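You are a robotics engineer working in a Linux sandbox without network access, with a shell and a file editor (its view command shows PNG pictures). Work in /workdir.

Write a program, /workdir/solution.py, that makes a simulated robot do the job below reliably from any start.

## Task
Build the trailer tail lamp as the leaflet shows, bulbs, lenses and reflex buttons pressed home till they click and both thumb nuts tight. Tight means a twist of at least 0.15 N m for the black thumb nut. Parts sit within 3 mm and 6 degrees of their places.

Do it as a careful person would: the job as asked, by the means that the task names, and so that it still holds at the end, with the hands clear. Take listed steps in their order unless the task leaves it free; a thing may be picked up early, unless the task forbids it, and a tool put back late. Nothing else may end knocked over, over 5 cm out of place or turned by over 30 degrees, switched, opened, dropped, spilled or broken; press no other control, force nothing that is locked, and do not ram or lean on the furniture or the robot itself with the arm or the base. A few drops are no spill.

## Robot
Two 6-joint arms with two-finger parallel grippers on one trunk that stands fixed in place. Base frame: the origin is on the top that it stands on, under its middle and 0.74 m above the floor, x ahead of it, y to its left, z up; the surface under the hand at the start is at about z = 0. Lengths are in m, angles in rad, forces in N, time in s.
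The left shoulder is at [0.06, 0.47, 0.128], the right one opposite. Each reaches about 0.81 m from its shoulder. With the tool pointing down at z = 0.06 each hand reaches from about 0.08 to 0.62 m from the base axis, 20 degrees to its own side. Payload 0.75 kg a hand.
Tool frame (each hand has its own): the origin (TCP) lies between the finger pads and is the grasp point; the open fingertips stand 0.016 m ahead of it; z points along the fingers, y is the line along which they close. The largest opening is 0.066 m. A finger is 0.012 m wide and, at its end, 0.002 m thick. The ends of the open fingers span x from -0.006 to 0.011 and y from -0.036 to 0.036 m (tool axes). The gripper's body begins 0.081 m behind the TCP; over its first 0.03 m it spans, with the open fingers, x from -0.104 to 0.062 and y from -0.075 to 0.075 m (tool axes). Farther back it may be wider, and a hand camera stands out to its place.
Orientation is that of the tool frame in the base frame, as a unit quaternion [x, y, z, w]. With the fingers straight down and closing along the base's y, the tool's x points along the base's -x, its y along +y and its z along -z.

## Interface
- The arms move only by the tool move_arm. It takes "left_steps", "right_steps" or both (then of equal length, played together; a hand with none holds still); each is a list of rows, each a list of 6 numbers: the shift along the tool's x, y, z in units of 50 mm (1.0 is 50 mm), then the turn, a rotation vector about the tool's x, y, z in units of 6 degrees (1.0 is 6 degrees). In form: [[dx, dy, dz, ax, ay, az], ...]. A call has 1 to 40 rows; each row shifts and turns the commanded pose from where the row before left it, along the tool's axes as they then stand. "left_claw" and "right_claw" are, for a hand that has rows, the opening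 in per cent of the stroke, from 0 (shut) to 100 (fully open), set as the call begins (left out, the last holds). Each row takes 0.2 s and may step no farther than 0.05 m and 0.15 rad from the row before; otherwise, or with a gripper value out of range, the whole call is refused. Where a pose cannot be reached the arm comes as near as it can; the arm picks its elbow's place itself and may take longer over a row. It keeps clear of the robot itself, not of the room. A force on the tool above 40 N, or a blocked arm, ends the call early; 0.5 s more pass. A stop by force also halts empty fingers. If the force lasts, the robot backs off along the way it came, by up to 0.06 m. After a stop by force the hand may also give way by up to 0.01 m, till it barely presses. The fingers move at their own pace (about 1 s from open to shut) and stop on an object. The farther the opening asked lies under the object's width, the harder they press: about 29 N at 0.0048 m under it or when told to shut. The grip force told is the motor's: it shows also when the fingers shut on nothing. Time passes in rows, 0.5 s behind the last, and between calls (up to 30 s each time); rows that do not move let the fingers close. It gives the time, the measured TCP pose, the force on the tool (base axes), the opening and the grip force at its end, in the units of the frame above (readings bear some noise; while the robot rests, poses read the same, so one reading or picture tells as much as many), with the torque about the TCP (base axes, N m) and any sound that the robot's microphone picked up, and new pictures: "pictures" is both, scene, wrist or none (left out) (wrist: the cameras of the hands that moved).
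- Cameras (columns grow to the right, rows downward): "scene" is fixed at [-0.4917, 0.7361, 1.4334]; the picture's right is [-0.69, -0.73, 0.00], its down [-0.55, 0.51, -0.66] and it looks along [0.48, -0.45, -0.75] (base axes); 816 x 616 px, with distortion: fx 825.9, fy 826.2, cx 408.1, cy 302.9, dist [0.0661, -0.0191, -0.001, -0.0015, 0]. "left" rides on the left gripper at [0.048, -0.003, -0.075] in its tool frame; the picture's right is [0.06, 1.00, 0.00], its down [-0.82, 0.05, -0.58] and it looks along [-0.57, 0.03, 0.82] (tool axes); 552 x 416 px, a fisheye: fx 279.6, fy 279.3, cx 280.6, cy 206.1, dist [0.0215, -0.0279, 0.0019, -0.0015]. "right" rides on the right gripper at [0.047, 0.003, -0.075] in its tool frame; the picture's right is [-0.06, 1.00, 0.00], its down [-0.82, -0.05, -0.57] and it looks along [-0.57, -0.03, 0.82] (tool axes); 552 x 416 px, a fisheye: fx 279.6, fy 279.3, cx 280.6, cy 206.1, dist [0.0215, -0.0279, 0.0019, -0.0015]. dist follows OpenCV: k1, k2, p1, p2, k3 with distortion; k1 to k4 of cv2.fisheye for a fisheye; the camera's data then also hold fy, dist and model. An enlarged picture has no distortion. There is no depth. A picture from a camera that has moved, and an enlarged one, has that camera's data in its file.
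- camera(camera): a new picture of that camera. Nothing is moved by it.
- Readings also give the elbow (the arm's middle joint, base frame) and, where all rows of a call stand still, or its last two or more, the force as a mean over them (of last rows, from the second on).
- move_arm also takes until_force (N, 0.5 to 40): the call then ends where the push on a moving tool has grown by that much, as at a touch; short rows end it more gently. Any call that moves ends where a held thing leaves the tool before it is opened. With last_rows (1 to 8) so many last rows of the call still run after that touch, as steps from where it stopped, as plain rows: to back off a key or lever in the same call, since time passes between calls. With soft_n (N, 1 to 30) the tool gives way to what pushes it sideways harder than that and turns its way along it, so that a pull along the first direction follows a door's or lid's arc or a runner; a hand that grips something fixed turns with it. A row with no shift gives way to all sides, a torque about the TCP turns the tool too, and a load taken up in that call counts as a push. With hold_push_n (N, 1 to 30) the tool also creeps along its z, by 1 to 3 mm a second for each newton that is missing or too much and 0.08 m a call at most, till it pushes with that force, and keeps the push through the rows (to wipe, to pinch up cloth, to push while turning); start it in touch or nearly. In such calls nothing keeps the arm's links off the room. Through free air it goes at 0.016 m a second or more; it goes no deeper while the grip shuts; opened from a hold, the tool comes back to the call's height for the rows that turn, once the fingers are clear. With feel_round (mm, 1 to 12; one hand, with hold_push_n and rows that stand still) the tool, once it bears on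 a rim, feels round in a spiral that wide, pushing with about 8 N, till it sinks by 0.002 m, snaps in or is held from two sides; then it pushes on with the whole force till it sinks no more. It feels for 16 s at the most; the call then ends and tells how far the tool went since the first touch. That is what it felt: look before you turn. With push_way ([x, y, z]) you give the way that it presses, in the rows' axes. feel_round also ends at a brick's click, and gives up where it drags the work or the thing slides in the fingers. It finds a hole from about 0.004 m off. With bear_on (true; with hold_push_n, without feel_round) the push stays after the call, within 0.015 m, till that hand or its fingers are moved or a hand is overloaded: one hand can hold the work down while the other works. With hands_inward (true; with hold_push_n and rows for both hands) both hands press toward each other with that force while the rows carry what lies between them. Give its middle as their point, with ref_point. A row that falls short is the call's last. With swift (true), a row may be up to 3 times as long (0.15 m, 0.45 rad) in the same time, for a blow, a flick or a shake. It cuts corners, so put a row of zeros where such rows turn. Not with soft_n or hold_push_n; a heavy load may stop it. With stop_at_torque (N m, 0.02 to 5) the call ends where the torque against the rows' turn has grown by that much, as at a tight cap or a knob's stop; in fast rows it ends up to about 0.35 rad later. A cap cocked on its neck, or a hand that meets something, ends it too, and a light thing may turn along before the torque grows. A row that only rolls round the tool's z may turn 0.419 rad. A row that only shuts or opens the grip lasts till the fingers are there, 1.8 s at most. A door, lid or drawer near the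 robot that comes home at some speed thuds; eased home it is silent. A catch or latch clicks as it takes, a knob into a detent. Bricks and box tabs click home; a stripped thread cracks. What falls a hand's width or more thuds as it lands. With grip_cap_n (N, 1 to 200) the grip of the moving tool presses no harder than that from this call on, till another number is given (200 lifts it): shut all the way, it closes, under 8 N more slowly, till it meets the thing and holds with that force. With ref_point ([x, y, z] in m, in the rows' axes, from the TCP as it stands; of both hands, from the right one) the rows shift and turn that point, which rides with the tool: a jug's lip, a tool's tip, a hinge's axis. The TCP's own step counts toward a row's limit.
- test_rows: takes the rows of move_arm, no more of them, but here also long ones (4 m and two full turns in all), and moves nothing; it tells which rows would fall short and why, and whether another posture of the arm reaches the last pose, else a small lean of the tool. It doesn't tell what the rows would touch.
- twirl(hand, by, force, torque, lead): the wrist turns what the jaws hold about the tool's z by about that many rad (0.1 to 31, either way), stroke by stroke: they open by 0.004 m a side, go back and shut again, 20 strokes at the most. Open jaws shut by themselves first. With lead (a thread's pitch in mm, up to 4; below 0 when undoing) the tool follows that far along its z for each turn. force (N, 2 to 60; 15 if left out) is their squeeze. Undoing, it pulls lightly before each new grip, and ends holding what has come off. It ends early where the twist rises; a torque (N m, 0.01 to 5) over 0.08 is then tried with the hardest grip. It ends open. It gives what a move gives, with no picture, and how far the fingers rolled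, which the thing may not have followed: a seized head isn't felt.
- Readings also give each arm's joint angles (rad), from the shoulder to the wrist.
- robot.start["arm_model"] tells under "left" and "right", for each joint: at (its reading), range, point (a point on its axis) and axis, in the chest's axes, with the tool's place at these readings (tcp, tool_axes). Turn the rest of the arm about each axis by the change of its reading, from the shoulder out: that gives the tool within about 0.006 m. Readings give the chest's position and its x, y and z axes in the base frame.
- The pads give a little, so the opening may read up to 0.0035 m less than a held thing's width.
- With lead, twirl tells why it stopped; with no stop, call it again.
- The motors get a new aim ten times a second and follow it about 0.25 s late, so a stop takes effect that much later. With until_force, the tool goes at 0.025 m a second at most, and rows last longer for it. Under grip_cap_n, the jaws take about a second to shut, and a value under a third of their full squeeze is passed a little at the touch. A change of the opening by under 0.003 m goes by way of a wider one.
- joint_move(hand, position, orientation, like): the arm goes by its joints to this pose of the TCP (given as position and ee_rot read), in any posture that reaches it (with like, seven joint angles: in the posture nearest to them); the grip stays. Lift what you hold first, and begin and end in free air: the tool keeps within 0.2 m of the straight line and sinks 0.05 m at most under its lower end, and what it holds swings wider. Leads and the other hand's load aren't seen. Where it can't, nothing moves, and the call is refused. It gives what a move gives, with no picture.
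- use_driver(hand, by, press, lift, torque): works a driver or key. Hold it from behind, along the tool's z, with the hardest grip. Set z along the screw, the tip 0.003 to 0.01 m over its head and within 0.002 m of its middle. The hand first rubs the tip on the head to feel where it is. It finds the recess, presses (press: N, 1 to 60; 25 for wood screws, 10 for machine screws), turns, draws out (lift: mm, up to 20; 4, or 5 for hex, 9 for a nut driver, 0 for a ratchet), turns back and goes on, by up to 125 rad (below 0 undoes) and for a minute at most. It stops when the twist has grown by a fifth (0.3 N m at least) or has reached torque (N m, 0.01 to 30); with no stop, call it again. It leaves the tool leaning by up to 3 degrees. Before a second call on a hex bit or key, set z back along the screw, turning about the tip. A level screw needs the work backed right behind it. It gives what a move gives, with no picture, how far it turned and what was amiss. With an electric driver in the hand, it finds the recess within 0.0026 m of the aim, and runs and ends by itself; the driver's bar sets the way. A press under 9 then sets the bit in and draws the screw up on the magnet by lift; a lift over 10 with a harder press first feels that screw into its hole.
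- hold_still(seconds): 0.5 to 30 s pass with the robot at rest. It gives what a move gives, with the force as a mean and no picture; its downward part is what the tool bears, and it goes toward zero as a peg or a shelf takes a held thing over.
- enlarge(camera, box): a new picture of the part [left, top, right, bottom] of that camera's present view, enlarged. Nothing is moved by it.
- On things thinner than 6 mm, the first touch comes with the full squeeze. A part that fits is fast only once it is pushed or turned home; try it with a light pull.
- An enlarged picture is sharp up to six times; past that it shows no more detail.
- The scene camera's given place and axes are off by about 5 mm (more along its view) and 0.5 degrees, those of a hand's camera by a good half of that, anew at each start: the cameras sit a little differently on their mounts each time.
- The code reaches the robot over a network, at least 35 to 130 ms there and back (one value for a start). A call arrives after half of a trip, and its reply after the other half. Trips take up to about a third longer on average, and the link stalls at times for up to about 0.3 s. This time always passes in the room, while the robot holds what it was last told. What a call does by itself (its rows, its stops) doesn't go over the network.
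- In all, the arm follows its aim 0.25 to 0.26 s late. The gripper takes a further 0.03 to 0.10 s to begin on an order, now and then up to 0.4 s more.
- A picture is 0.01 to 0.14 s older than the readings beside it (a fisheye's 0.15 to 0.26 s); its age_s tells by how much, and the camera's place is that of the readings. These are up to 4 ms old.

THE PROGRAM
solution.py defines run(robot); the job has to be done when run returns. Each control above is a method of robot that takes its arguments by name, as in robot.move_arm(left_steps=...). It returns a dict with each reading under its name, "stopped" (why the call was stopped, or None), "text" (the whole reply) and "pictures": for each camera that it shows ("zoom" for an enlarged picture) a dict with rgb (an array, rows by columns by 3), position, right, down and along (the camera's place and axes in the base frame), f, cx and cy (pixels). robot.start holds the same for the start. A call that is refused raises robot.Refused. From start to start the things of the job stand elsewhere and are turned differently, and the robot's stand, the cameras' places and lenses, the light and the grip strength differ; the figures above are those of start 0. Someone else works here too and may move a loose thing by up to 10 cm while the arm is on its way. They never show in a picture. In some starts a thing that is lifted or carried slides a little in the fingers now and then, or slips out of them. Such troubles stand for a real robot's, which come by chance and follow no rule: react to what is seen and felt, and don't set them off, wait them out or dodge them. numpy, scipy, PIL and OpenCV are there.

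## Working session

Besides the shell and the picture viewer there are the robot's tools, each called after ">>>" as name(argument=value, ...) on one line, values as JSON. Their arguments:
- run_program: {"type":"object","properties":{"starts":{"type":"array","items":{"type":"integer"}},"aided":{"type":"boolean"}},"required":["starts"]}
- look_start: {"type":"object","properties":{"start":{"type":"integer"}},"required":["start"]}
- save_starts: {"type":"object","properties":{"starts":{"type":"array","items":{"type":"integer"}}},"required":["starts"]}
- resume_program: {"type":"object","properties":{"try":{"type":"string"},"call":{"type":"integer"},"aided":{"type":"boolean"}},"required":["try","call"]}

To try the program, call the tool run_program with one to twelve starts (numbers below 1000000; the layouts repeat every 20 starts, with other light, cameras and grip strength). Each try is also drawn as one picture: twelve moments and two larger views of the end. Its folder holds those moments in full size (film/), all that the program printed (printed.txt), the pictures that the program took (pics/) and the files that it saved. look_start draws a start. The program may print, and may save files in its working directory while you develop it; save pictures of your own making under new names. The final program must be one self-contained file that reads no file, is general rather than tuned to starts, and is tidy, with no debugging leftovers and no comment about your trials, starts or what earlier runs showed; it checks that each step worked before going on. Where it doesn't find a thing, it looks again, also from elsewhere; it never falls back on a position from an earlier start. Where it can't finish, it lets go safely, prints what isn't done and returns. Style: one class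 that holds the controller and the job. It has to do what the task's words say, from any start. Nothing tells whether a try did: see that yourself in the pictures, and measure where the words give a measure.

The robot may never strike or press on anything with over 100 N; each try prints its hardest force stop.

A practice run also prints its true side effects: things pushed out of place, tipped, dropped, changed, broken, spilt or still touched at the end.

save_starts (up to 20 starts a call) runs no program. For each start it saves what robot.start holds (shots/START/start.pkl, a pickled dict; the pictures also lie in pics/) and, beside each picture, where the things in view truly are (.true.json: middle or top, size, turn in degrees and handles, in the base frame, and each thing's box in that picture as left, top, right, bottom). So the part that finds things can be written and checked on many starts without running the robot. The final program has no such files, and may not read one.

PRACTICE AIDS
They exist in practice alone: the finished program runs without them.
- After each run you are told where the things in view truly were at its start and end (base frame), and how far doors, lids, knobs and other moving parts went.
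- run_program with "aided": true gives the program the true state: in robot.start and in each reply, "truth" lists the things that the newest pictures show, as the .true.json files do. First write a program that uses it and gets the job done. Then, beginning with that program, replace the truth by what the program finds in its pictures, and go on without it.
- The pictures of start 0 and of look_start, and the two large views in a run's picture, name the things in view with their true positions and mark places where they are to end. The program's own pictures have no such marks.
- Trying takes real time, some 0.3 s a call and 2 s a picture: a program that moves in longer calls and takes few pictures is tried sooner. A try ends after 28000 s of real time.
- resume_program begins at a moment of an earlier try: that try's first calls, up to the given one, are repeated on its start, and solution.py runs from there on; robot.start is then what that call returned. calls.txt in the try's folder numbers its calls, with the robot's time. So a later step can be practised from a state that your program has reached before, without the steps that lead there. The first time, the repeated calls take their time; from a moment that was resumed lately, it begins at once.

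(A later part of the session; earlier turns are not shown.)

View /workdir/pics/m.png

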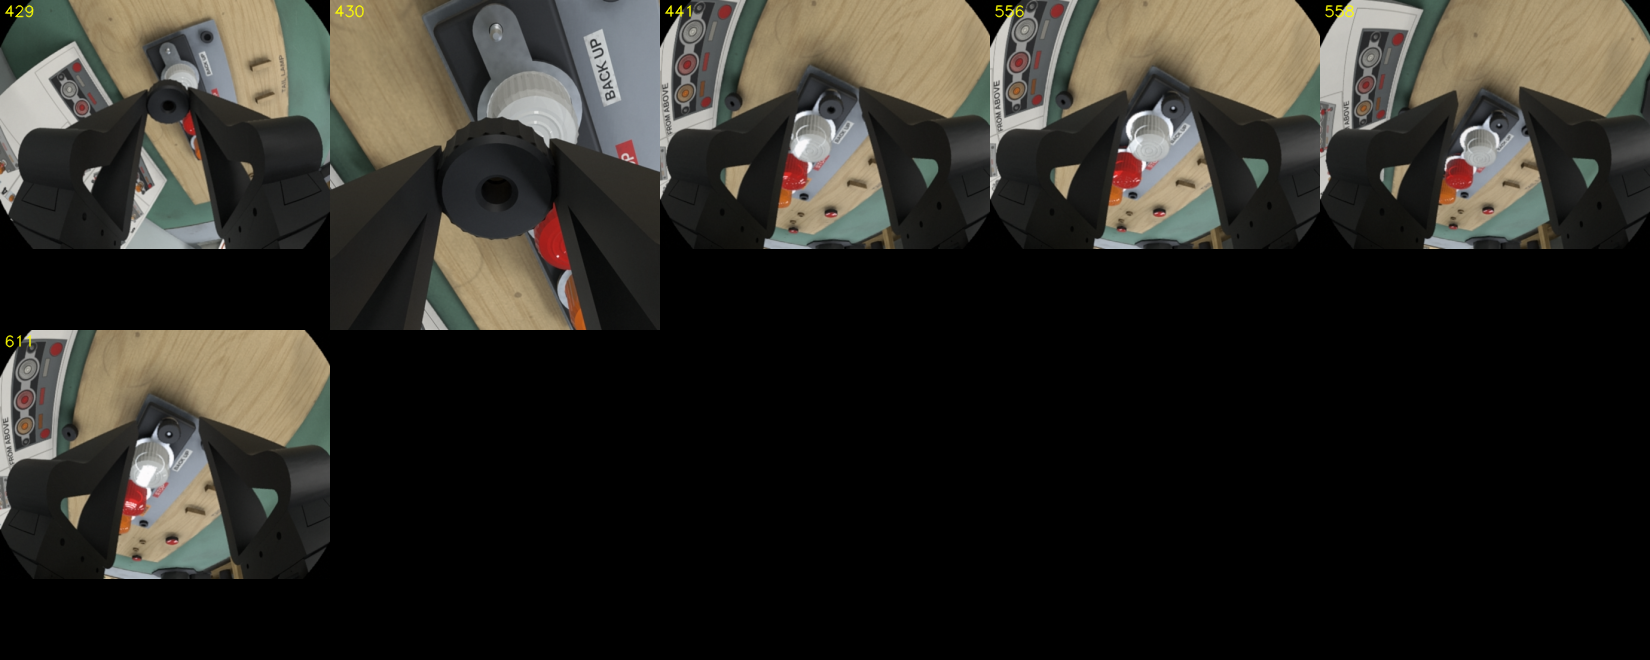

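```bash
cd /workdir && ls && wc -l src/*.py && cat mk.sh && cat src/10_head.py src/20_math.py
```

```text
__pycache__
dev
exp
lib0.py
mk.sh
pics
runs
shots
solution.py
src
start0
   75 src/10_head.py
  178 src/20_math.py
  142 src/30_motion.py
  321 src/40_eyes.py
  218 src/50_parts.py
  150 src/60_world.py
  154 src/65_plan.py
  150 src/70_job.py
  234 src/80_act.py
    4 src/90_tail.py
 1626 total
#!/bin/bash
# mk.sh [experiment.py]: builds dev/lamp.py; with an experiment, solution.py = lamp + experiment
cd /workdir; cat src/*.py > dev/lamp.py
if [ -n "$1" ]; then (echo "import os; os.environ['OPENBLAS_NUM_THREADS']='1'"; cat dev/lamp.py; echo "import sys; sys.path.insert(0,'/workdir/dev')"; echo "from harness import *"; cat $1) > solution.py; fi
python3 -m py_compile dev/lamp.py solution.py
"""Builds the trailer tail lamp.

Everything is measured with the two hand cameras. The work frame has its origin on the table under
the middle of the lamp housing, x from the labels toward the sockets and z up. A pose is a 4 x 4
matrix; a round part's pose has its origin in the middle of its foot and z along its axis.
"""
import itertools
from types import SimpleNamespace as Record

import cv2
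import numpy as np
from scipy.spatial.transform import Rotation

UP = np.array([0.0, 0.0, 1.0])
JOINTS = [0, 1, 3, 4, 5, 6]  # the third of the seven readings is no joint
# How far each joint trails its aim, in rad; the shoulder's figures are for each metre of reach.
SAG = np.array([0.0002, -0.051, -0.006, 0.0, -0.001, 0.0])
FRICTION = np.array([0.0028, 0.041, 0.008, 0.001, 0.0045, 0.002])
OPEN, TRAVEL = 0.066, 0.14  # the widest gap of the fingers, and the height at which the hands travel

# The job board and the housing on it, as (x from, x to, half length in y, top).
BOARD = (-0.190, 0.140, 0.400, 0.009)
APRON = (-0.062, 0.062, 0.140, 0.0177)
BLOCK = (-0.008, 0.056, 0.135, 0.033)
SOCKETS = {"orange": (0.024, 0.072), "red": (0.024, 0.0), "white": (0.024, -0.072)}
STUDS = {"left": (0.024, 0.120), "right": (0.024, -0.120)}
SEATS = {"left": (-0.040, 0.116), "right": (-0.040, -0.116)}

# The leaflet's steps in their order. Each kind of part is held across its width, at the height
# "hold" over its foot. Its foot passes the first narrow place at "entry" and comes to rest at "home".
STEPS = {
    "bowl": Record(places=SOCKETS, width=0.036, hold=0.0155, entry=0.0477, home=0.0330, clicks=False),
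    "bulb": Record(places=SOCKETS, width=0.019, hold=0.0280, entry=0.0477, home=0.0334, clicks=True),
    "lens": Record(places=SOCKETS, width=0.048, hold=0.0230, entry=0.0530, home=0.0335, clicks=True),
    "bezel": Record(places={"middle": (0.024, 0.0)}, width=0.060, hold=0.0035, entry=0.0765, home=0.0372,
                    clicks=False),
    "nut": Record(places=STUDS, width=0.0256, hold=0.0095, entry=0.0550, home=0.0466, clicks=False),
    "button": Record(places=SEATS, width=0.034, hold=0.0120, entry=0.0240, home=0.0185, clicks=True)}

LEAFLET = (0.162, 0.217, 0.76)  # its foot's x, half its width, and how far it leans back per metre
CUPS = [(-0.0757, 0.229, 0.010), (-0.0757, 0.300, 0.010),
        (0.0, 0.204, 0.0125), (0.0, 0.270, 0.0125), (0.0, 0.335, 0.0125)]

# A round part's section in mm, as corners (radius, height, paint of the face that begins there).
# A corner draws a line where the paint changes. "tint" is the part's own colour.
SECTIONS = {
    "bowl": [(11.2, 0.0, "foot"), (17.8, 0.0, "foot"), (18.0, 20.0, "rim"), (16.9, 20.0, "mirror"),
             (11.2, 1.3, "mirror")],
    "bulb": [(0.0, 0.0, "metal"), (5.9, 0.0, "metal"), (7.5, 1.6, "metal"), (7.5, 14.1, "tint"),
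             (9.55, 14.1, "tint"), (9.55, 20.2, "yellow"), (9.55, 22.7, "tint"), (9.55, 27.2, "yellow"),
             (9.55, 29.7, "tint"), (9.55, 34.1, "tint"), (7.5, 37.2, "tint"), (0.0, 37.2, "tint")],
    "lens": [(0.0, 0.0, "tint"), (26.6, 0.0, "tint"), (26.6, 3.6, "tint"), (24.0, 3.6, "tint"),
             (23.5, 37.5, "tint"), (20.6, 43.0, "tint"), (0.0, 43.0, "tint")],
    "nut": [(3.1, 0.0, "black"), (6.8, 0.0, "black"), (6.8, 6.3, "black"), (12.8, 6.3, "black"),
            (12.8, 14.0, "black"), (11.4, 15.5, "black"), (4.1, 15.5, "black"), (3.1, 14.5, "hole")],
    "button": [(0.0, 0.0, "black"), (6.5, 0.0, "black"), (6.5, 7.1, "black"), (17.0, 7.1, "black"),
               (17.0, 16.0, "black"), (15.6, 17.5, "tint"), (11.0, 18.7, "tint"), (0.0, 19.0, "tint")]}
SORTS = {("bowl", None): 3, ("nut", "black"): 2, ("button", "red"): 2,
         **{(kind, colour): 1 for kind in ("bulb", "lens") for colour in SOCKETS}}

# The hand in the tool frame, in mm: a finger's sections as (z, x from, x to, y from, y to) beyond
# half the opening, and the boxes of the hand's body as (x from, x to, half width, z from, z to).
FINGER = [(16, -2, 9, 0, 2), (-20, -15, 19, 3, 19), (-50, -26, 30, 6, 28), (-75, -20, 22, 8, 28)]
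BODY = [(-34, 24, 78, -100, -75), (40, 62, 12, -92, -74), (-110, -65, 27, -135, -96), (-119, -110, 27, -125, -110)]

# Where the left hand stops to survey its half of the table: x, y, z and yaw in degrees.
SURVEY = [(0.0, 0.08, 0.15, -45), (0.0, 0.11, 0.135, -100), (0.0, 0.06, 0.12, 20), (-0.14, 0.08, 0.17, 0),
          (-0.14, 0.30, 0.17, 0), (-0.04, 0.36, 0.17, 0), (-0.04, 0.20, 0.17, 0), (0.09, 0.10, 0.17, 0),
          (0.08, 0.33, 0.17, 0), (0.19, 0.31, 0.17, 0), (0.0, 0.36, 0.16, -90)]

CELL, CORNER, CELLS = 0.002, np.array([-0.30, -0.62]), (340, 620)  # the grid of the maps

COLOURS = {"grey": (125, 135, 150), "black": (45, 45, 50), "wood": (185, 160, 120),
           "mat": (75, 110, 90), "red": (190, 40, 45), "orange": (215, 125, 35),
           "white": (215, 215, 215), "hole": (15, 15, 15)}


class LampBuilder:
    """The controller of the two arms, their eyes, and the job."""

    def __init__(self, robot):
        self.robot = robot
        self.reply = robot.start
        self.arms = [self.make_arm(name) for name in ("left", "right")]
        self.shapes = {kind: self.make_shape(kind) for kind in SECTIONS}
        for kind in ("housing", "bezel", "leaflet"):
            self.shapes[kind] = Record(outline=getattr(self, kind + "_outline"), middle=np.zeros(3))
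        self.housing = Record(kind="housing", pose=np.eye(4))
        self.leaflet = Record(kind="leaflet", pose=self.pose(place=(LEAFLET[0], 0.0, 0.0)))
        self.things = []
        self.mat_colours = [COLOURS["mat"]]
        self.sounds = []
        self.whereabouts = {}

    # ------------------------------------------------------------------ geometry

    @staticmethod
    def pose(rotation=np.eye(3), place=(0.0, 0.0, 0.0)):
        result = np.eye(4)
        result[:3, :3], result[:3, 3] = rotation, place
        return result

    @staticmethod
    def turn(vector):
        return cv2.Rodrigues(np.asarray(vector, float))[0]

    @staticmethod
    def unit(vectors):
        vectors = np.asarray(vectors, float)
        return vectors / (np.linalg.norm(vectors, axis=-1, keepdims=True) + 1e-12)

    @staticmethod
    def apply(pose, points):
        return np.asarray(points) @ pose[:3, :3].T + pose[:3, 3]

    @staticmethod
    def difference(a, b):
        """The shift and the rotation vector that take pose b to pose a."""
        return np.r_[a[:3, 3] - b[:3, 3], Rotation.from_matrix(a[:3, :3] @ b[:3, :3].T).as_rotvec()]

    def nudged(self, pose, step):
        return self.pose(self.turn(step[3:]) @ pose[:3, :3], pose[:3, 3] + step[:3])

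    def shifted(self, pose, shift):
        return self.pose(pose[:3, :3], pose[:3, 3] + shift)

    def downward(self, place, yaw, lean=0.0):
        """A tool pose: the camera looks toward yaw, and the fingers lean that way from upright."""
        rotation = self.turn(yaw * UP) @ self.turn((0.0, np.pi - lean, 0.0))
        return self.pose(rotation, place)

    # ------------------------------------------------------------------ kinematics

    def make_arm(self, name):
        start = self.robot.start
        model, chest = start["arm_model"][name], np.array(start["chest position"])
        axes = Rotation.from_matrix(np.array(model["tool_axes"]).T).as_matrix()
        arm = Record(
            name=name, zero=np.array(model["at"])[JOINTS], limits=np.array(model["range"])[JOINTS],
            points=np.array(model["point"])[JOINTS] + chest,
            axes=self.unit(np.array(model["axis"])[JOINTS]),
            home=self.pose(axes, model["tcp"] + chest), base=np.eye(4), error=np.zeros(22), spread=None,
            sightings=[], held=None, grip=None, gain=1.0, parked=False, synced=False)
        arm.q, arm.aim = arm.zero.copy(), arm.home.copy()
        arm.mount = np.linalg.inv(arm.home) @ self.told_camera(start["pictures"][name])
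        return arm

    def chain(self, arm, q):
        """The tool pose in the base frame as the motors tell it, and its Jacobian."""
        link, points, axes = np.eye(4), np.zeros((6, 3)), np.zeros((6, 3))
        for i in range(6):
            points[i], axes[i] = self.apply(link, arm.points[i]), link[:3, :3] @ arm.axes[i]
            rotation = self.turn(arm.axes[i] * (q[i] - arm.zero[i]))
            link = link @ self.pose(rotation, arm.points[i] - rotation @ arm.points[i])
        tool = link @ arm.home
        return tool, np.vstack([np.cross(axes, tool[:3, 3] - points).T, axes.T])

    def bend(self, arm, q, error):
        """How far the links stand from their motors: offsets, and sag under the hand's weight."""
        tool, jacobian = self.chain(arm, q)
        lever = jacobian[2] - 0.12 * (jacobian[3] * tool[1, 2] - jacobian[4] * tool[0, 2])
        return error[:6] + np.r_[0.0, error[6:10], 0.0] * lever

    def stand(self, arm, error=None):
        """The pose of the robot's base in the work frame, as this arm has found it."""
        error = arm.error if error is None else error
        return arm.base @ self.pose(self.turn(error[13:16]), error[10:13])

    def tool_at(self, arm, q=None, error=None):
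        """The true tool pose in the work frame."""
        q, error = arm.q if q is None else q, arm.error if error is None else error
        return self.stand(arm, error) @ self.chain(arm, q + self.bend(arm, q, error))[0]

    def mount_of(self, arm, error=None):
        """The true pose of the hand's camera in the tool frame."""
        return self.nudged(arm.mount, (arm.error if error is None else error)[16:])

    def invert(self, arm, tool, q):
        """Joint angles near q for a tool pose in the base frame, or None."""
        for _ in range(25):
            now, jacobian = self.chain(arm, q)
            miss = self.difference(tool, now)
            if np.abs(miss).max() < 2e-6:
                return q
            step = np.linalg.solve(jacobian.T @ jacobian + 1e-7 * np.eye(6), jacobian.T @ miss)
            q = q + step * min(1.0, 0.5 / np.abs(step).max())
        return None

    def solve(self, arm, tool):
        """The motor angles that truly put the tool at a pose of the work frame, or None."""
        if self.stretch(arm, tool) > 0.597:
            return None
        tool = np.linalg.inv(self.stand(arm)) @ tool
        heading, roll = self.bearing(tool, arm.points[1])
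        first_heading, first_roll = self.bearing(arm.home, arm.points[1])
        q = arm.zero.copy()
        q[0] += (heading - first_heading) * np.sign(arm.axes[0, 2])
        q[5] += (roll - first_roll) * np.sign(arm.axes[5, 2])
        q = self.invert(arm, tool, q)
        if q is None:
            return None
        q = q - self.bend(arm, q, arm.error)
        inside = (q > arm.limits[:, 0] + 0.06).all() and (q < arm.limits[:, 1] - 0.06).all()
        return q if inside else None

    @staticmethod
    def bearing(tools, shoulder):
        """For tool poses: the heading of the arm, and the tool's yaw from that."""
        way = tools[..., :3, 3] - 0.2 * tools[..., :3, 2] - shoulder
        heading = np.arctan2(way[..., 1], way[..., 0])
        across = tools[..., :3, 1] - tools[..., 2:3, 1] * (tools[..., :3, 2] - UP) / (tools[..., 2:3, 2] - 1.0)
        return heading, (np.arctan2(-across[..., 0], across[..., 1]) - heading + np.pi) % (2 * np.pi) - np.pi

    def shoulder(self, arm):
        return self.apply(self.stand(arm), arm.points[1])

    def stretch(self, arm, tools):
        """The distance from shoulder to wrist; the arm is straight at 0.606 m."""
        return np.linalg.norm(tools[..., :3, 3] - 0.2 * tools[..., :3, 2] - self.shoulder(arm), axis=-1)

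    def calibrate(self, arm):
        """Fits joint offsets, sag, stand and camera mount to all that the camera has measured."""
        usual = np.r_[0.0 * np.ones(6), 0.003, 0.012, 0.0, 0.005, np.zeros(12)]
        scatter = np.r_[[0.01] * 3, [0.04] * 3, 0.005, 0.008, 0.02, 0.02,
                        0.03, 0.03, 0.003, 0.006, 0.006, 0.1, [0.004] * 3, [0.006] * 3]

        def misses(error, sighting):
            camera = self.mount_of(arm, error)
            if sighting.q is not None:
                camera = self.tool_at(arm, sighting.q, error) @ camera
            return sighting.root @ self.difference(camera, sighting.camera)

        for again in (False, True, True):
            normal, pull = np.diag(scatter ** -2), (usual - arm.error) / scatter ** 2
            for sighting in arm.sightings:
                miss = misses(arm.error, sighting)
                if sighting.slope is None or np.abs(arm.error - sighting.taken_at).max() > 0.01:
                    sighting.taken_at = arm.error
                    sighting.slope = np.array([misses(arm.error + 1e-6 * e, sighting) - miss
                                               for e in np.eye(22)]).T / 1e-6
                weight = 1.0 / (1.0 + again * miss @ miss / 12.0)
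                normal += weight * sighting.slope.T @ sighting.slope
                pull -= weight * sighting.slope.T @ miss
            arm.spread = np.linalg.inv(normal)
            arm.error = arm.error + arm.spread @ pull

    def doubt(self, arm, q):
        """The covariance of the camera's pose that the calibration leaves at these angles."""
        def camera(error):
            return self.tool_at(arm, q, error) @ self.mount_of(arm, error)
        middle = camera(arm.error)
        slope = np.array([self.difference(camera(arm.error + 1e-6 * e), middle) for e in np.eye(22)]) / 1e-6
        return slope.T @ arm.spread @ slope + np.diag([0.0005 ** 2] * 3 + [0.0015 ** 2] * 3)
```

```bash
cd /workdir && cat src/30_motion.py src/40_eyes.py
```

```text
    # ------------------------------------------------------------------ motion

    def call(self, control, **arguments):
        """Calls one of the robot's controls and takes in its readings and sounds."""
        reply = getattr(self.robot, control)(**arguments)
        if reply.get("heard"):
            self.sounds.append(str(reply["heard"]))
        if "left_joint angles" in reply:
            self.read(reply)
        return reply

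    def read(self, reply):
        self.reply = reply
        for arm in self.arms:
            q = np.array(reply[arm.name + "_joint angles"])[JOINTS]
            tool, jacobian = self.chain(arm, q)
            slope, miss = jacobian[:3], reply[arm.name + "_position"] - tool[:3, 3]
            arm.q = q + slope.T @ np.linalg.solve(slope @ slope.T + 0.01 * np.eye(3), miss)

    def opening(self, arm):
        return self.reply[arm.name + "_opening"]

    def play(self, arm, aims, gap=None, **options):
        """Sends the arm through aims in the base frame, a row each, with the fingers set to a gap.

        Tells whether it ran to the end.
        """
        rows, arm.parked = [], False
        for aim in aims:
            step = np.linalg.inv(arm.aim) @ aim
            shift, spin = step[:3, 3].round(4), Rotation.from_matrix(step[:3, :3]).as_rotvec().round(4)
            rows.append([float(value) for value in np.r_[shift / 0.05, np.degrees(spin) / 6.0]])
            arm.aim = arm.aim @ self.pose(self.turn(spin), shift)  # the robot counts in 0.1 mm
        if gap is not None:
            options[arm.name + "_claw"] = float(min(100.0, 100.0 * gap / OPEN))
        for first in range(0, len(rows), 40):
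            options[arm.name + "_steps"] = rows[first:first + 40]
            reply = self.call("move_arm", pictures="none", **options)
            if reply["stopped"] or "out of reach" in reply["text"]:
                arm.aim, arm.synced = self.chain(arm, arm.q)[0], False
                return False
        return True

    def set_fingers(self, arm, gap, rows=4):
        return self.play(arm, [arm.aim] * rows, gap)

    def sync(self, arm):
        """Makes the pose that the arm aims at a known one, by a move to where it already is."""
        place, rotation = self.reply[arm.name + "_position"], self.reply[arm.name + "_ee_rot"]
        try:
            self.call("joint_move", hand=arm.name, position=place, orientation=rotation)
        except self.robot.Refused:
            return
        arm.aim, arm.synced = self.pose(Rotation.from_quat(rotation).as_matrix(), place), True

    def line(self, start, end, pace):
        """Poses along a straight way, at most pace apart."""
        step = self.difference(end, start)
        count = int(max(np.linalg.norm(step[:3]) / pace, np.linalg.norm(step[3:]) / 0.13)) + 1
        return [self.nudged(start, step * (i + 1) / count) for i in range(count)]

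    def arc(self, arm, start, end, pace):
        """Poses along a way round the arm's shoulder, on which the wrist does not wind up."""
        def polar(tool):
            way = tool[:3, 3] - arm.points[1]
            heading, roll = self.bearing(tool, arm.points[1])
            lean = self.turn(-heading * UP) @ tool[:3, :3] @ self.downward(UP, roll)[:3, :3].T
            return np.r_[np.hypot(*way[:2]), np.arctan2(way[1], way[0]), way[2], heading, roll,
                         Rotation.from_matrix(lean).as_rotvec()]

        def tool_from(p):
            place = arm.points[1] + (p[0] * np.cos(p[1]), p[0] * np.sin(p[1]), p[2])
            return self.pose(self.turn(p[3] * UP) @ self.turn(p[5:]) @ self.downward(UP, p[4])[:3, :3], place)

        first = polar(start)
        change = polar(end) - first
        length = np.linalg.norm((change[0], change[1] * max(first[0], first[0] + change[0]), change[2]))
        angle = abs(change[3] + change[4]) + np.linalg.norm(change[5:]) + 0.5 * abs(change[3])
        count = int(max(length / pace, angle / 0.135)) + 1
        return [tool_from(first + change * (i + 1) / count) for i in range(count)]

    def lead(self, arm, q, way=0.0):
        """How far the joints' aims must run ahead of angles that they come to along a way (-1 to 1)."""
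        lead = SAG + FRICTION * way
        lead[1] *= -self.chain(arm, q)[1][2, 1]
        return lead

    def swing(self, arm, tools, gap=None, pace=0.04):
        """A coarse move through free air by way of these tool poses."""
        aims = [arm.aim]
        for tool in tools:
            q = self.solve(arm, self.reachable(arm, tool))
            if q is None:
                return False
            aims += self.arc(arm, aims[-1], self.chain(arm, q + self.lead(arm, q))[0], pace)
        return self.play(arm, aims[1:] + aims[-1:], gap)

    def glide(self, arm, tool, pace=0.008, gap=None):
        """A straight move, each joint led by as much as its friction and its load hold it back."""
        goal = self.solve(arm, self.reachable(arm, tool, 0.595))
        if goal is None:
            return False
        lead = self.lead(arm, goal, np.clip((goal - arm.q) / (0.0006, 0.003, 0.002, 0.004, 0.002, 0.004), -1, 1))
        aims = self.line(self.chain(arm, arm.q + lead)[0], self.chain(arm, goal + lead)[0], pace)
        return self.play(arm, self.line(arm.aim, aims[0], 0.04) + aims[1:], gap)

    def side(self, arm):
        return np.sign(arm.points[0, 1])

    def other(self, arm):
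        return self.arms[arm is self.arms[0]]

    def reachable(self, arm, tool, limit=0.588):
        """The pose, drawn toward the arm's shoulder as far as it takes to be in reach."""
        inward = self.unit((self.shoulder(arm) - tool[:3, 3]) * (1, 1, 0))
        for _ in range(150):
            if self.stretch(arm, tool) <= limit:
                break
            tool = self.shifted(tool, 0.002 * inward)
        return tool

    def climb(self, tool):
        """The poses from a tool pose up to the height of travel and clear of the leaflet."""
        rise = max(TRAVEL - tool[2, 3], 0.0)
        poses = [self.shifted(tool, up * UP) for up in np.linspace(0.0, rise, int(np.ceil(rise / 0.035)) + 1)]
        return poses + [self.shifted(poses[-1], (0.15 - tool[0, 3], 0.0, 0.0))] * int(tool[0, 3] > 0.15)

    def travel(self, arm, tool, gap=None):
        """Moves up, across and down to a pose, once the other arm is out of the way."""
        if not self.other(arm).parked:
            self.park(self.other(arm))
        if not arm.synced:
            self.swing(arm, self.climb(self.tool_at(arm)))
            self.sync(arm)
        return self.swing(arm, self.climb(self.tool_at(arm))[1:] + self.climb(tool)[::-1], gap)

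    def park(self, arm):
        rest = self.stand(arm) @ self.downward((0.28, 0.50 * self.side(arm), 0.2), 0.0)
        self.swing(arm, (self.climb(self.tool_at(arm))[1:] if arm.sightings else []) + [rest])
        self.sync(arm)
        arm.parked = True

    # ------------------------------------------------------------------ pictures

    def told_camera(self, picture):
        axes = np.array([picture["right"], picture["down"], picture["along"]]).T
        return self.pose(Rotation.from_matrix(axes).as_matrix(), picture["position"])

    @staticmethod
    def project(view, points, camera=None):
        camera = view.camera if camera is None else camera
        x, y, z = np.moveaxis((np.asarray(points) - camera[:3, 3]) @ camera[:3, :3], -1, 0)
        if view.dist is None:
            scale = 1.0 / np.maximum(z, 1e-4)
        else:
            radius = np.hypot(x, y) + 1e-12
            angle = np.minimum(np.arctan2(radius, z), 1.4)
            scale = angle * np.polyval(np.r_[view.dist[::-1], 1.0], angle ** 2) / radius
        return np.stack([x * scale, y * scale], -1) * view.focus + view.middle

    def rays(self, view, pixels):
        """The directions, in the camera's frame, in which these pixels look."""
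        flat = (np.asarray(pixels) - view.middle) / view.focus
        if view.dist is None:
            return self.unit(np.concatenate([flat, np.ones_like(flat[..., :1])], -1))
        angles = np.linspace(0.0, 1.4, 200)
        radii = angles * np.polyval(np.r_[view.dist[::-1], 1.0], angles ** 2)
        angle = np.interp(np.linalg.norm(flat, axis=-1), radii, angles)[..., None]
        return np.concatenate([self.unit(flat) * np.sin(angle), np.cos(angle)], -1)

    @staticmethod
    def sample(image, pixels):
        shape = pixels.shape[:-1]
        flat = np.clip(pixels, -9.0, 2000.0).astype(np.float32).reshape(shape[0], -1, 2)
        return cv2.remap(image, flat, None, cv2.INTER_LINEAR).reshape(shape + image.shape[2:])

    def view_of(self, arm, picture):
        view = Record(
            arm=arm, rgb=picture["rgb"], focus=np.array([picture["f"], picture.get("fy", picture["f"])]),
            middle=np.array([picture["cx"], picture["cy"]]), opening=self.opening(arm),
            dist=np.array(picture["dist"]) if picture.get("model") == "fisheye" else None)
        q = self.invert(arm, self.told_camera(picture) @ np.linalg.inv(arm.mount), arm.q)
        view.q = arm.q if q is None else q
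        view.camera = self.tool_at(arm, view.q) @ self.mount_of(arm)
        self.develop(view)
        return view

    def look(self, arm, at=None, radius=0.035):
        """A new picture: the whole view, or enlarged round a point of the work frame."""
        if at is None:
            view = self.view_of(arm, self.call("camera", camera=arm.name)["pictures"][arm.name])
            arm.lens = view
            return view
        camera = self.tool_at(arm) @ self.mount_of(arm)
        size = np.array(arm.lens.rgb.shape[1::-1])
        half = np.clip(arm.lens.focus[0] * radius / np.linalg.norm(at - camera[:3, 3]), 40.0, 170.0)
        middle = np.clip(self.project(arm.lens, at, camera), half, size - half)
        box = [int(value) for value in np.r_[middle - half, middle + half]]
        return self.view_of(arm, self.call("enlarge", camera=arm.name, box=box)["pictures"]["zoom"])

    def finger_edges(self, opening, side):
        """One finger's outline in the tool frame: inner edge, tip, outer edge."""
        corners = np.array([(-24.1, 6.3, -50.0), (-1.7, 0.0, 16.0), (8.5, 0.0, 16.0),
                            (8.5, 1.6, 16.0), (15.8, 17.5, -20.0)]) / 1000.0
        return (corners + (0.0, opening / 2, 0.0)) * (1, side, 1)

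    def develop(self, view):
        """Adds the mask of what the fingers leave free, and the picture with its colours evened."""
        height, width = view.rgb.shape[:2]
        grid = np.stack(np.meshgrid(np.arange(0.5, width, 2), np.arange(0.5, height, 2)), -1)
        mount, rays = self.mount_of(view.arm), self.rays(view, grid)
        inside = rays[..., 2] > (0.56 if view.dist is not None else 0.0)
        rays, free = rays @ mount[:3, :3].T, inside.copy()
        for side in (1, -1):
            corners = self.finger_edges(view.opening, side) - mount[:3, 3]
            beyond = [side * rays @ self.unit(np.cross(corners[i + 1], corners[i])) < 0.012 for i in (0, 1, 3)]
            free &= ~(beyond[0] & ((beyond[1] & beyond[2]) | (rays[..., 0] < -0.64 * rays[..., 2])))
        free &= rays[..., 2] > 0.25
        view.free, view.inside = (cv2.resize(mask.astype(np.float32), (width, height)) for mask in (free, inside))
        pixels = view.rgb[::2, ::2][free].astype(np.float32) + 1.0
        red, green, blue = pixels.T
        wood = (red > green * 1.04) & (red < green * 1.35) & (blue < green * 0.9) & (blue > green * 0.55)
        mat = (green > red * 1.15) & (green > blue * 1.04) & (green > 40)

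        def usual(ground):
            return np.median(ground[ground[:, 1] >= np.percentile(ground[:, 1], 40)], axis=0)
        if wood.sum() > max(0.15 * mat.sum(), 0.02 * len(pixels)):
            view.arm.gain = COLOURS["wood"] / usual(pixels[wood])
            if mat.mean() > 0.2 and view.dist is not None:
                self.mat_colours.append(view.arm.gain * usual(pixels[mat]))
        elif mat.mean() > 0.02:
            view.arm.gain = np.median(self.mat_colours, axis=0) / usual(pixels[mat])
        view.image = cv2.GaussianBlur((view.rgb * view.arm.gain).astype(np.float32), (0, 0), 0.7)

    def blank_out(self, view, things):
        """Takes what these things cover out of the view's free part."""
        covered = np.zeros(view.free.shape, np.uint8)
        for cloud in (cloud for thing in things for cloud in self.solids(thing)):
            cloud = cloud + 0.002 * self.unit(cloud - cloud.mean(axis=0))
            if ((cloud - view.camera[:3, 3]) @ view.camera[:3, 2]).min() > 0.01:
                cv2.fillConvexPoly(covered, cv2.convexHull(np.round(self.project(view, cloud)).astype(np.int32)), 1)
        view.free = view.free * (1 - covered)

    # ------------------------------------------------------------------ fitting outlines

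    def profiles(self, view, points, tangents, reach):
        """Pixels on lines across an outline, the lines' directions and the steps along them."""
        pixels = self.project(view, points)
        along = self.unit(self.project(view, points + 1e-4 * tangents) - pixels)
        across = along[:, ::-1] * (-1, 1)
        step = max(0.5, reach / 14)
        offsets = np.arange(-int(reach / step) - 4, int(reach / step) + 5) * step
        lines = pixels[:, None] + offsets[:, None] * across[:, None]
        strips = [self.sample(view.image, lines + k * along[:, None]) for k in (-1.0, 0.0, 1.0)]
        colours, span = sum(strips) / 3, max(1, round(1 / step))
        slopes = np.zeros_like(colours)
        slopes[:, span:-span] = colours[:, 2 * span:] - colours[:, :-2 * span]
        return Record(pixels=pixels, across=across, offsets=offsets, step=step, lines=lines,
                      colours=colours, slopes=slopes, askew=(strips[2] - strips[0]) * span * step)

    @staticmethod
    def response(profiles, contrasts):
        """The strength of the colour steps along each line: of the expected ones, or of any."""
        if contrasts is None:
            across, along = (np.linalg.norm(slopes / np.sqrt(profiles.colours / 160 + 0.1), axis=2)
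                             for slopes in (profiles.slopes, profiles.askew))
            return np.maximum(across - 1.5 * along, 0.0)
        along = np.maximum(np.einsum("ndc,nc->nd", profiles.slopes, contrasts), 0.0)
        return along ** 2 / (np.linalg.norm(profiles.slopes, axis=2) + 1e-6)

    @staticmethod
    def peaks(profiles, response, valid):
        """The offsets and strengths of the three strongest edges on each line."""
        tops = np.zeros_like(response)
        tops[:, 1:-1] = response[:, 1:-1] * ((response[:, 1:-1] >= response[:, :-2]) & valid[:, :-2]
                                             & (response[:, 1:-1] > response[:, 2:]) & valid[:, 2:])
        tops[:, :3] = tops[:, -3:] = 0.0
        rows = np.arange(len(tops))[:, None]
        best = np.clip(np.argsort(-tops, axis=1)[:, :3], 1, tops.shape[1] - 2)
        a, b, c = response[rows, best - 1], response[rows, best], response[rows, best + 1]
        fine = np.clip(0.5 * (a - c) / np.minimum(a - 2 * b + c, -1e-6), -0.5, 0.5)
        return profiles.offsets[best] + profiles.step * fine, tops[rows, best]

    @staticmethod
    def match(offsets, strengths, expected, width):
        """Each line's likely edge near the expected offset, and the belief in it."""
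        weights = (np.minimum(strengths / 8.0, 6.0) ** 2 * (strengths > 4.0)
                   * np.exp(-0.5 * ((offsets - expected[:, None]) / width) ** 2))
        total = weights.sum(axis=1)
        return (weights * offsets).sum(axis=1) / (total + 1e-12), total / (total + 0.5)

    def pixel_slopes(self, view, points, profiles, pivot):
        """How far each point moves across its outline as the points shift, and turn about a pivot."""
        shifts = np.stack([((self.project(view, points + 1e-5 * e) - profiles.pixels) * profiles.across).sum(1)
                           for e in np.eye(3)], 1) / 1e-5
        return np.hstack([shifts, np.cross(points - pivot, shifts)])

    def track(self, view, outline, reaches, doubt, mask):
        """Moves the view's camera till a known outline lies on the picture's edges."""
        first, prior = view.camera, np.linalg.inv(doubt)
        for reach in reaches:
            points, tangents, contrasts = outline(view.camera[:3, 3])
            profiles = self.profiles(view, points, tangents, reach)
            valid = self.sample(mask, profiles.lines) > 0.99
            seen = valid[:, valid.shape[1] // 2]
            offsets, strengths = self.peaks(profiles, self.response(profiles, contrasts), valid)
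            slopes = -self.pixel_slopes(view, points, profiles, view.camera[:3, 3])
            step, moved = np.zeros(6), self.difference(view.camera, first)
            for width in reach * np.array([0.6, 0.4, 0.3, 0.2]):
                edges, beliefs = self.match(offsets, strengths, slopes @ step, width)
                weights = beliefs * seen / (2 * width) ** 2
                information = slopes.T @ (weights[:, None] * slopes)
                step = np.linalg.solve(information + prior, slopes.T @ (weights * edges) - prior @ moved)
            view.camera = self.nudged(view.camera, step)
        count = (beliefs * seen).sum()
        return Record(share=count / max(seen.sum(), 1), count=count, information=information)

    def add_sighting(self, arm, q, camera, information, floor):
        floor = np.repeat(floor, 3)
        values, vectors = np.linalg.eigh(np.outer(floor, floor) * information / 4)
        root = np.sqrt(np.abs(values) / (1 + np.abs(values)))[:, None] * vectors.T / floor
        arm.sightings.append(Record(q=q, camera=camera, root=root, slope=None))
        self.calibrate(arm)

    def contrast(self, left, right):
        return self.unit(np.subtract(COLOURS[right], COLOURS[left]))

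    def housing_outline(self, eye, board=False):
        """The edges of the housing that show from a place, with their colour steps."""
        pieces = []

        def add(points, tangents, inner, outer):
            pieces.append(np.hstack(np.broadcast_arrays(points, tangents, self.contrast(inner, outer))))

        def box(x0, x1, y0, y1, z, inner, outer, spacing, rounding=0.0, sides=range(4)):
            corners = np.array([(x0, y0, z), (x1, y0, z), (x1, y1, z), (x0, y1, z)])
            for side in sides:
                a, b = corners[side], corners[(side + 1) % 4]
                along = self.unit(b - a)
                out = np.array([along[1], -along[0], 0.0])
                points = np.linspace(a, b, int(np.linalg.norm(b - a) / spacing) + 2)[1:-1]
                if rounding:
                    if (eye - a) @ out > 0:
                        continue
                    points = points - rounding * (out + UP)
                    points += rounding * self.unit(np.cross(along, eye - points))
                add(points, along, inner, outer)

        def ring(middle, radius, inner, outer, far):
            angles = np.arange(24) * np.pi / 12
            out = np.c_[np.cos(angles), np.sin(angles), np.zeros(24)]
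            out = out[far * out @ (eye - middle) < -0.002]
            add(middle + radius * out, np.cross(UP, out), inner, outer)

        filled = {thing.slot for thing in self.things}
        for colour, (x, y) in SOCKETS.items():
            box(-0.0297, -0.0181, y - 0.0221, y + 0.0221, APRON[3], colour, "grey", 0.0025)
            if ("bowl", colour) not in filled:
                ring(np.array([x, y, 0.0477]), 0.0103, colour, "black", 1)
                ring(np.array([x, y, 0.0477]), 0.0075, "hole", colour, -1)
        for side, (x, y) in SEATS.items():
            if ("button", side) not in filled:
                ring(np.array([x, y, 0.024]), 0.0101, "black", "grey", 1)
        box(-0.0642, 0.062, -0.1419, 0.1419, APRON[3], "grey", "wood", 0.007, 0.0051, [3])
        box(-0.0642, -0.019, -0.1419, 0.1419, APRON[3], "grey", "wood", 0.004, 0.0051, [0, 2])
        box(-0.0089, 0.0572, -0.1361, 0.1361, 0.0326, "black", "wood", 0.007, 0.0032, [1])
        box(-0.0089, 0.0572, -0.1361, 0.1361, 0.0326, "black", "grey", 0.007, 0.0032, [3])
        if board:
            box(BOARD[0], BOARD[1], -BOARD[2], BOARD[2], BOARD[3], "wood", "mat", 0.011, 0.001)
        return np.split(np.vstack(pieces), 3, axis=1)

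    def bezel_outline(self, eye):
        """The edges of the bezel's upper face; each is given with the way out of the metal."""
        pieces = []

        def arc(y, radius, outward, keep):
            out = self.circle(1.0, 0.0, 2 * int(4 + 700 * radius))
            points = radius * out + (0.0, y, 0.004)
            pieces.append(np.hstack([points, outward * out])[keep(points)])

        for y in (-0.072, 0.0, 0.072):
            arc(y, 0.030, 1, lambda points: np.abs(points[:, 0]) > 0.014)
            arc(y, 0.0248, -1, lambda points: points[:, 2] > 0)
        for side in (1, -1):
            arc(0.12 * side, 0.0125, 1, lambda points: np.abs(points[:, 1]) > 0.12)
            arc(0.12 * side, 0.0036, -1, lambda points: points[:, 2] > 0)
            for y in (0.031, 0.036, 0.041, 0.103, 0.109, 0.115):
                pieces.append([(0.0125 * x, y * side, 0.004, x, 0.0, 0.0) for x in (1, -1)])
        points, out = np.split(np.vstack(pieces), 2, axis=1)
        wall = ((self.unit(eye - points) * out).sum(axis=1) > 0.15) & (np.abs(points[:, 1]) < 0.11)
        return np.vstack([points, points[wall] - 0.004 * UP]), np.cross(UP, np.vstack([out, out[wall]])), None

    def leaflet_outline(self, eye):
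        """The lower edge of the leaflet and the lower ends of its sides."""
        corners = np.array([(0.06 * LEAFLET[2], -LEAFLET[1], 0.06), (0.0, -LEAFLET[1], 0.0),
                            (0.0, LEAFLET[1], 0.0), (0.06 * LEAFLET[2], LEAFLET[1], 0.06)])
        pieces = [np.hstack(np.broadcast_arrays(np.linspace(a, b, count)[1:-1], self.unit(a - b),
                                                self.contrast("white", "mat")))
                  for a, b, count in zip(corners, corners[1:], (12, 50, 12))]
        return np.split(np.vstack(pieces), 3, axis=1)

    def sight_housing(self, view):
        """Measures the view's camera against housing and board, and recalibrates the arm with it."""
        arm, first = view.arm, view.camera
        doubt = self.doubt(arm, view.q)
        widest = 3.0 * view.focus[0] * (np.sqrt(np.diag(doubt)[:3].max()) / first[2, 3]
                                        + np.sqrt(np.diag(doubt)[3:].max()))
        finest = 2.5 if view.dist is not None else 4.0
        reaches = [reach for reach in (30, 30, 20, 12, 8, 5) if finest < reach < 1.5 * widest] + [finest] * 2
        fit = self.track(view, lambda eye: self.housing_outline(eye, True), reaches, 4 * doubt, view.free)
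        good = fit.share > 0.7 and fit.count > 40
        if good:
            self.add_sighting(arm, view.q, view.camera, fit.information, (0.0003, 0.001))
        view.camera = self.tool_at(arm, view.q) @ self.mount_of(arm)
        return good

    def sight_fingers(self, view):
        """Measures how the camera sits on the hand, from a picture of the fully open fingers."""
        def outline(eye):
            pieces = []
            for side in (1, -1):
                corners = self.finger_edges(0.066, side)
                for i, count in ((0, 30), (1, 14), (3, 30)):
                    points = np.linspace(corners[i], corners[i + 1], count + 2)[1:-1]
                    along = self.unit(corners[i + 1] - corners[i])
                    pieces.append(np.hstack(np.broadcast_arrays(points, along, -side * self.unit(np.ones(3)))))
            return np.split(np.vstack(pieces), 3, axis=1)

        arm, camera = view.arm, view.camera
        view.camera = self.mount_of(arm)
        doubt = np.diag([0.004 ** 2] * 3 + [0.003 ** 2] * 3)
        fit = self.track(view, outline, (50, 40, 30, 20, 12, 8, 5, 3, 3), doubt, view.inside)
        measured, view.camera = view.camera, camera
        if fit.share > 0.85:
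            self.add_sighting(arm, None, measured, fit.information, (0.0001, 0.002))
        return fit.share > 0.85

    def from_above(self, view, image, xs, ys, z):
        """An image of the view, drawn as seen from above on a level; rows go with x, columns with y."""
        pixels = self.project(view, np.stack(np.broadcast_arrays(xs[:, None], ys, z), -1))
        return self.sample(image, pixels), self.sample(view.free, pixels)

    def spot_housing(self, view):
        """The housing's likely pose in the frame that the view's camera is given in."""
        cell, best = 0.005, (0.0, None)
        xs, ys = (middle + np.arange(-0.55, 0.6, cell) for middle in view.camera[:2, 3])
        colours, free = self.from_above(view, view.image, xs, ys, 0.02)
        red, green, blue = np.moveaxis(colours + 8.0, -1, 0)
        warm = np.clip(((red - blue) / green - 0.17) / 0.12, -1, 1)
        cold = (warm < 0) * (green < 1.15 * red + 10)
        features = (np.dstack([warm, cold * np.clip((green - 95) / 25, -1, 1)]) * free[..., None]).astype(np.float32)
        grid = np.stack(np.meshgrid(*[np.arange(-36, 37) * cell] * 2, indexing="ij"), -1)
        for yaw in np.radians(np.arange(-180, 180, 6)):
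            x, y = np.moveaxis(grid @ self.turn(yaw * UP)[:2, :2], -1, 0)
            inner = (np.abs(x) < APRON[1]) & (np.abs(y) < APRON[2])
            outer = (np.abs(x) < APRON[1] + 0.03) & (np.abs(y) < APRON[2] + 0.03)
            template = np.dstack([outer - 2.0 * inner, inner * np.sign(BLOCK[0] - x)]).astype(np.float32)
            scores = cv2.matchTemplate(features, template, cv2.TM_CCORR) / np.abs(template).sum()
            _, score, _, (column, row) = cv2.minMaxLoc(scores)
            if score > best[0]:
                best = score, self.pose(self.turn(yaw * UP), (xs[row + 36], ys[column + 36], 0.0))
        return best
```

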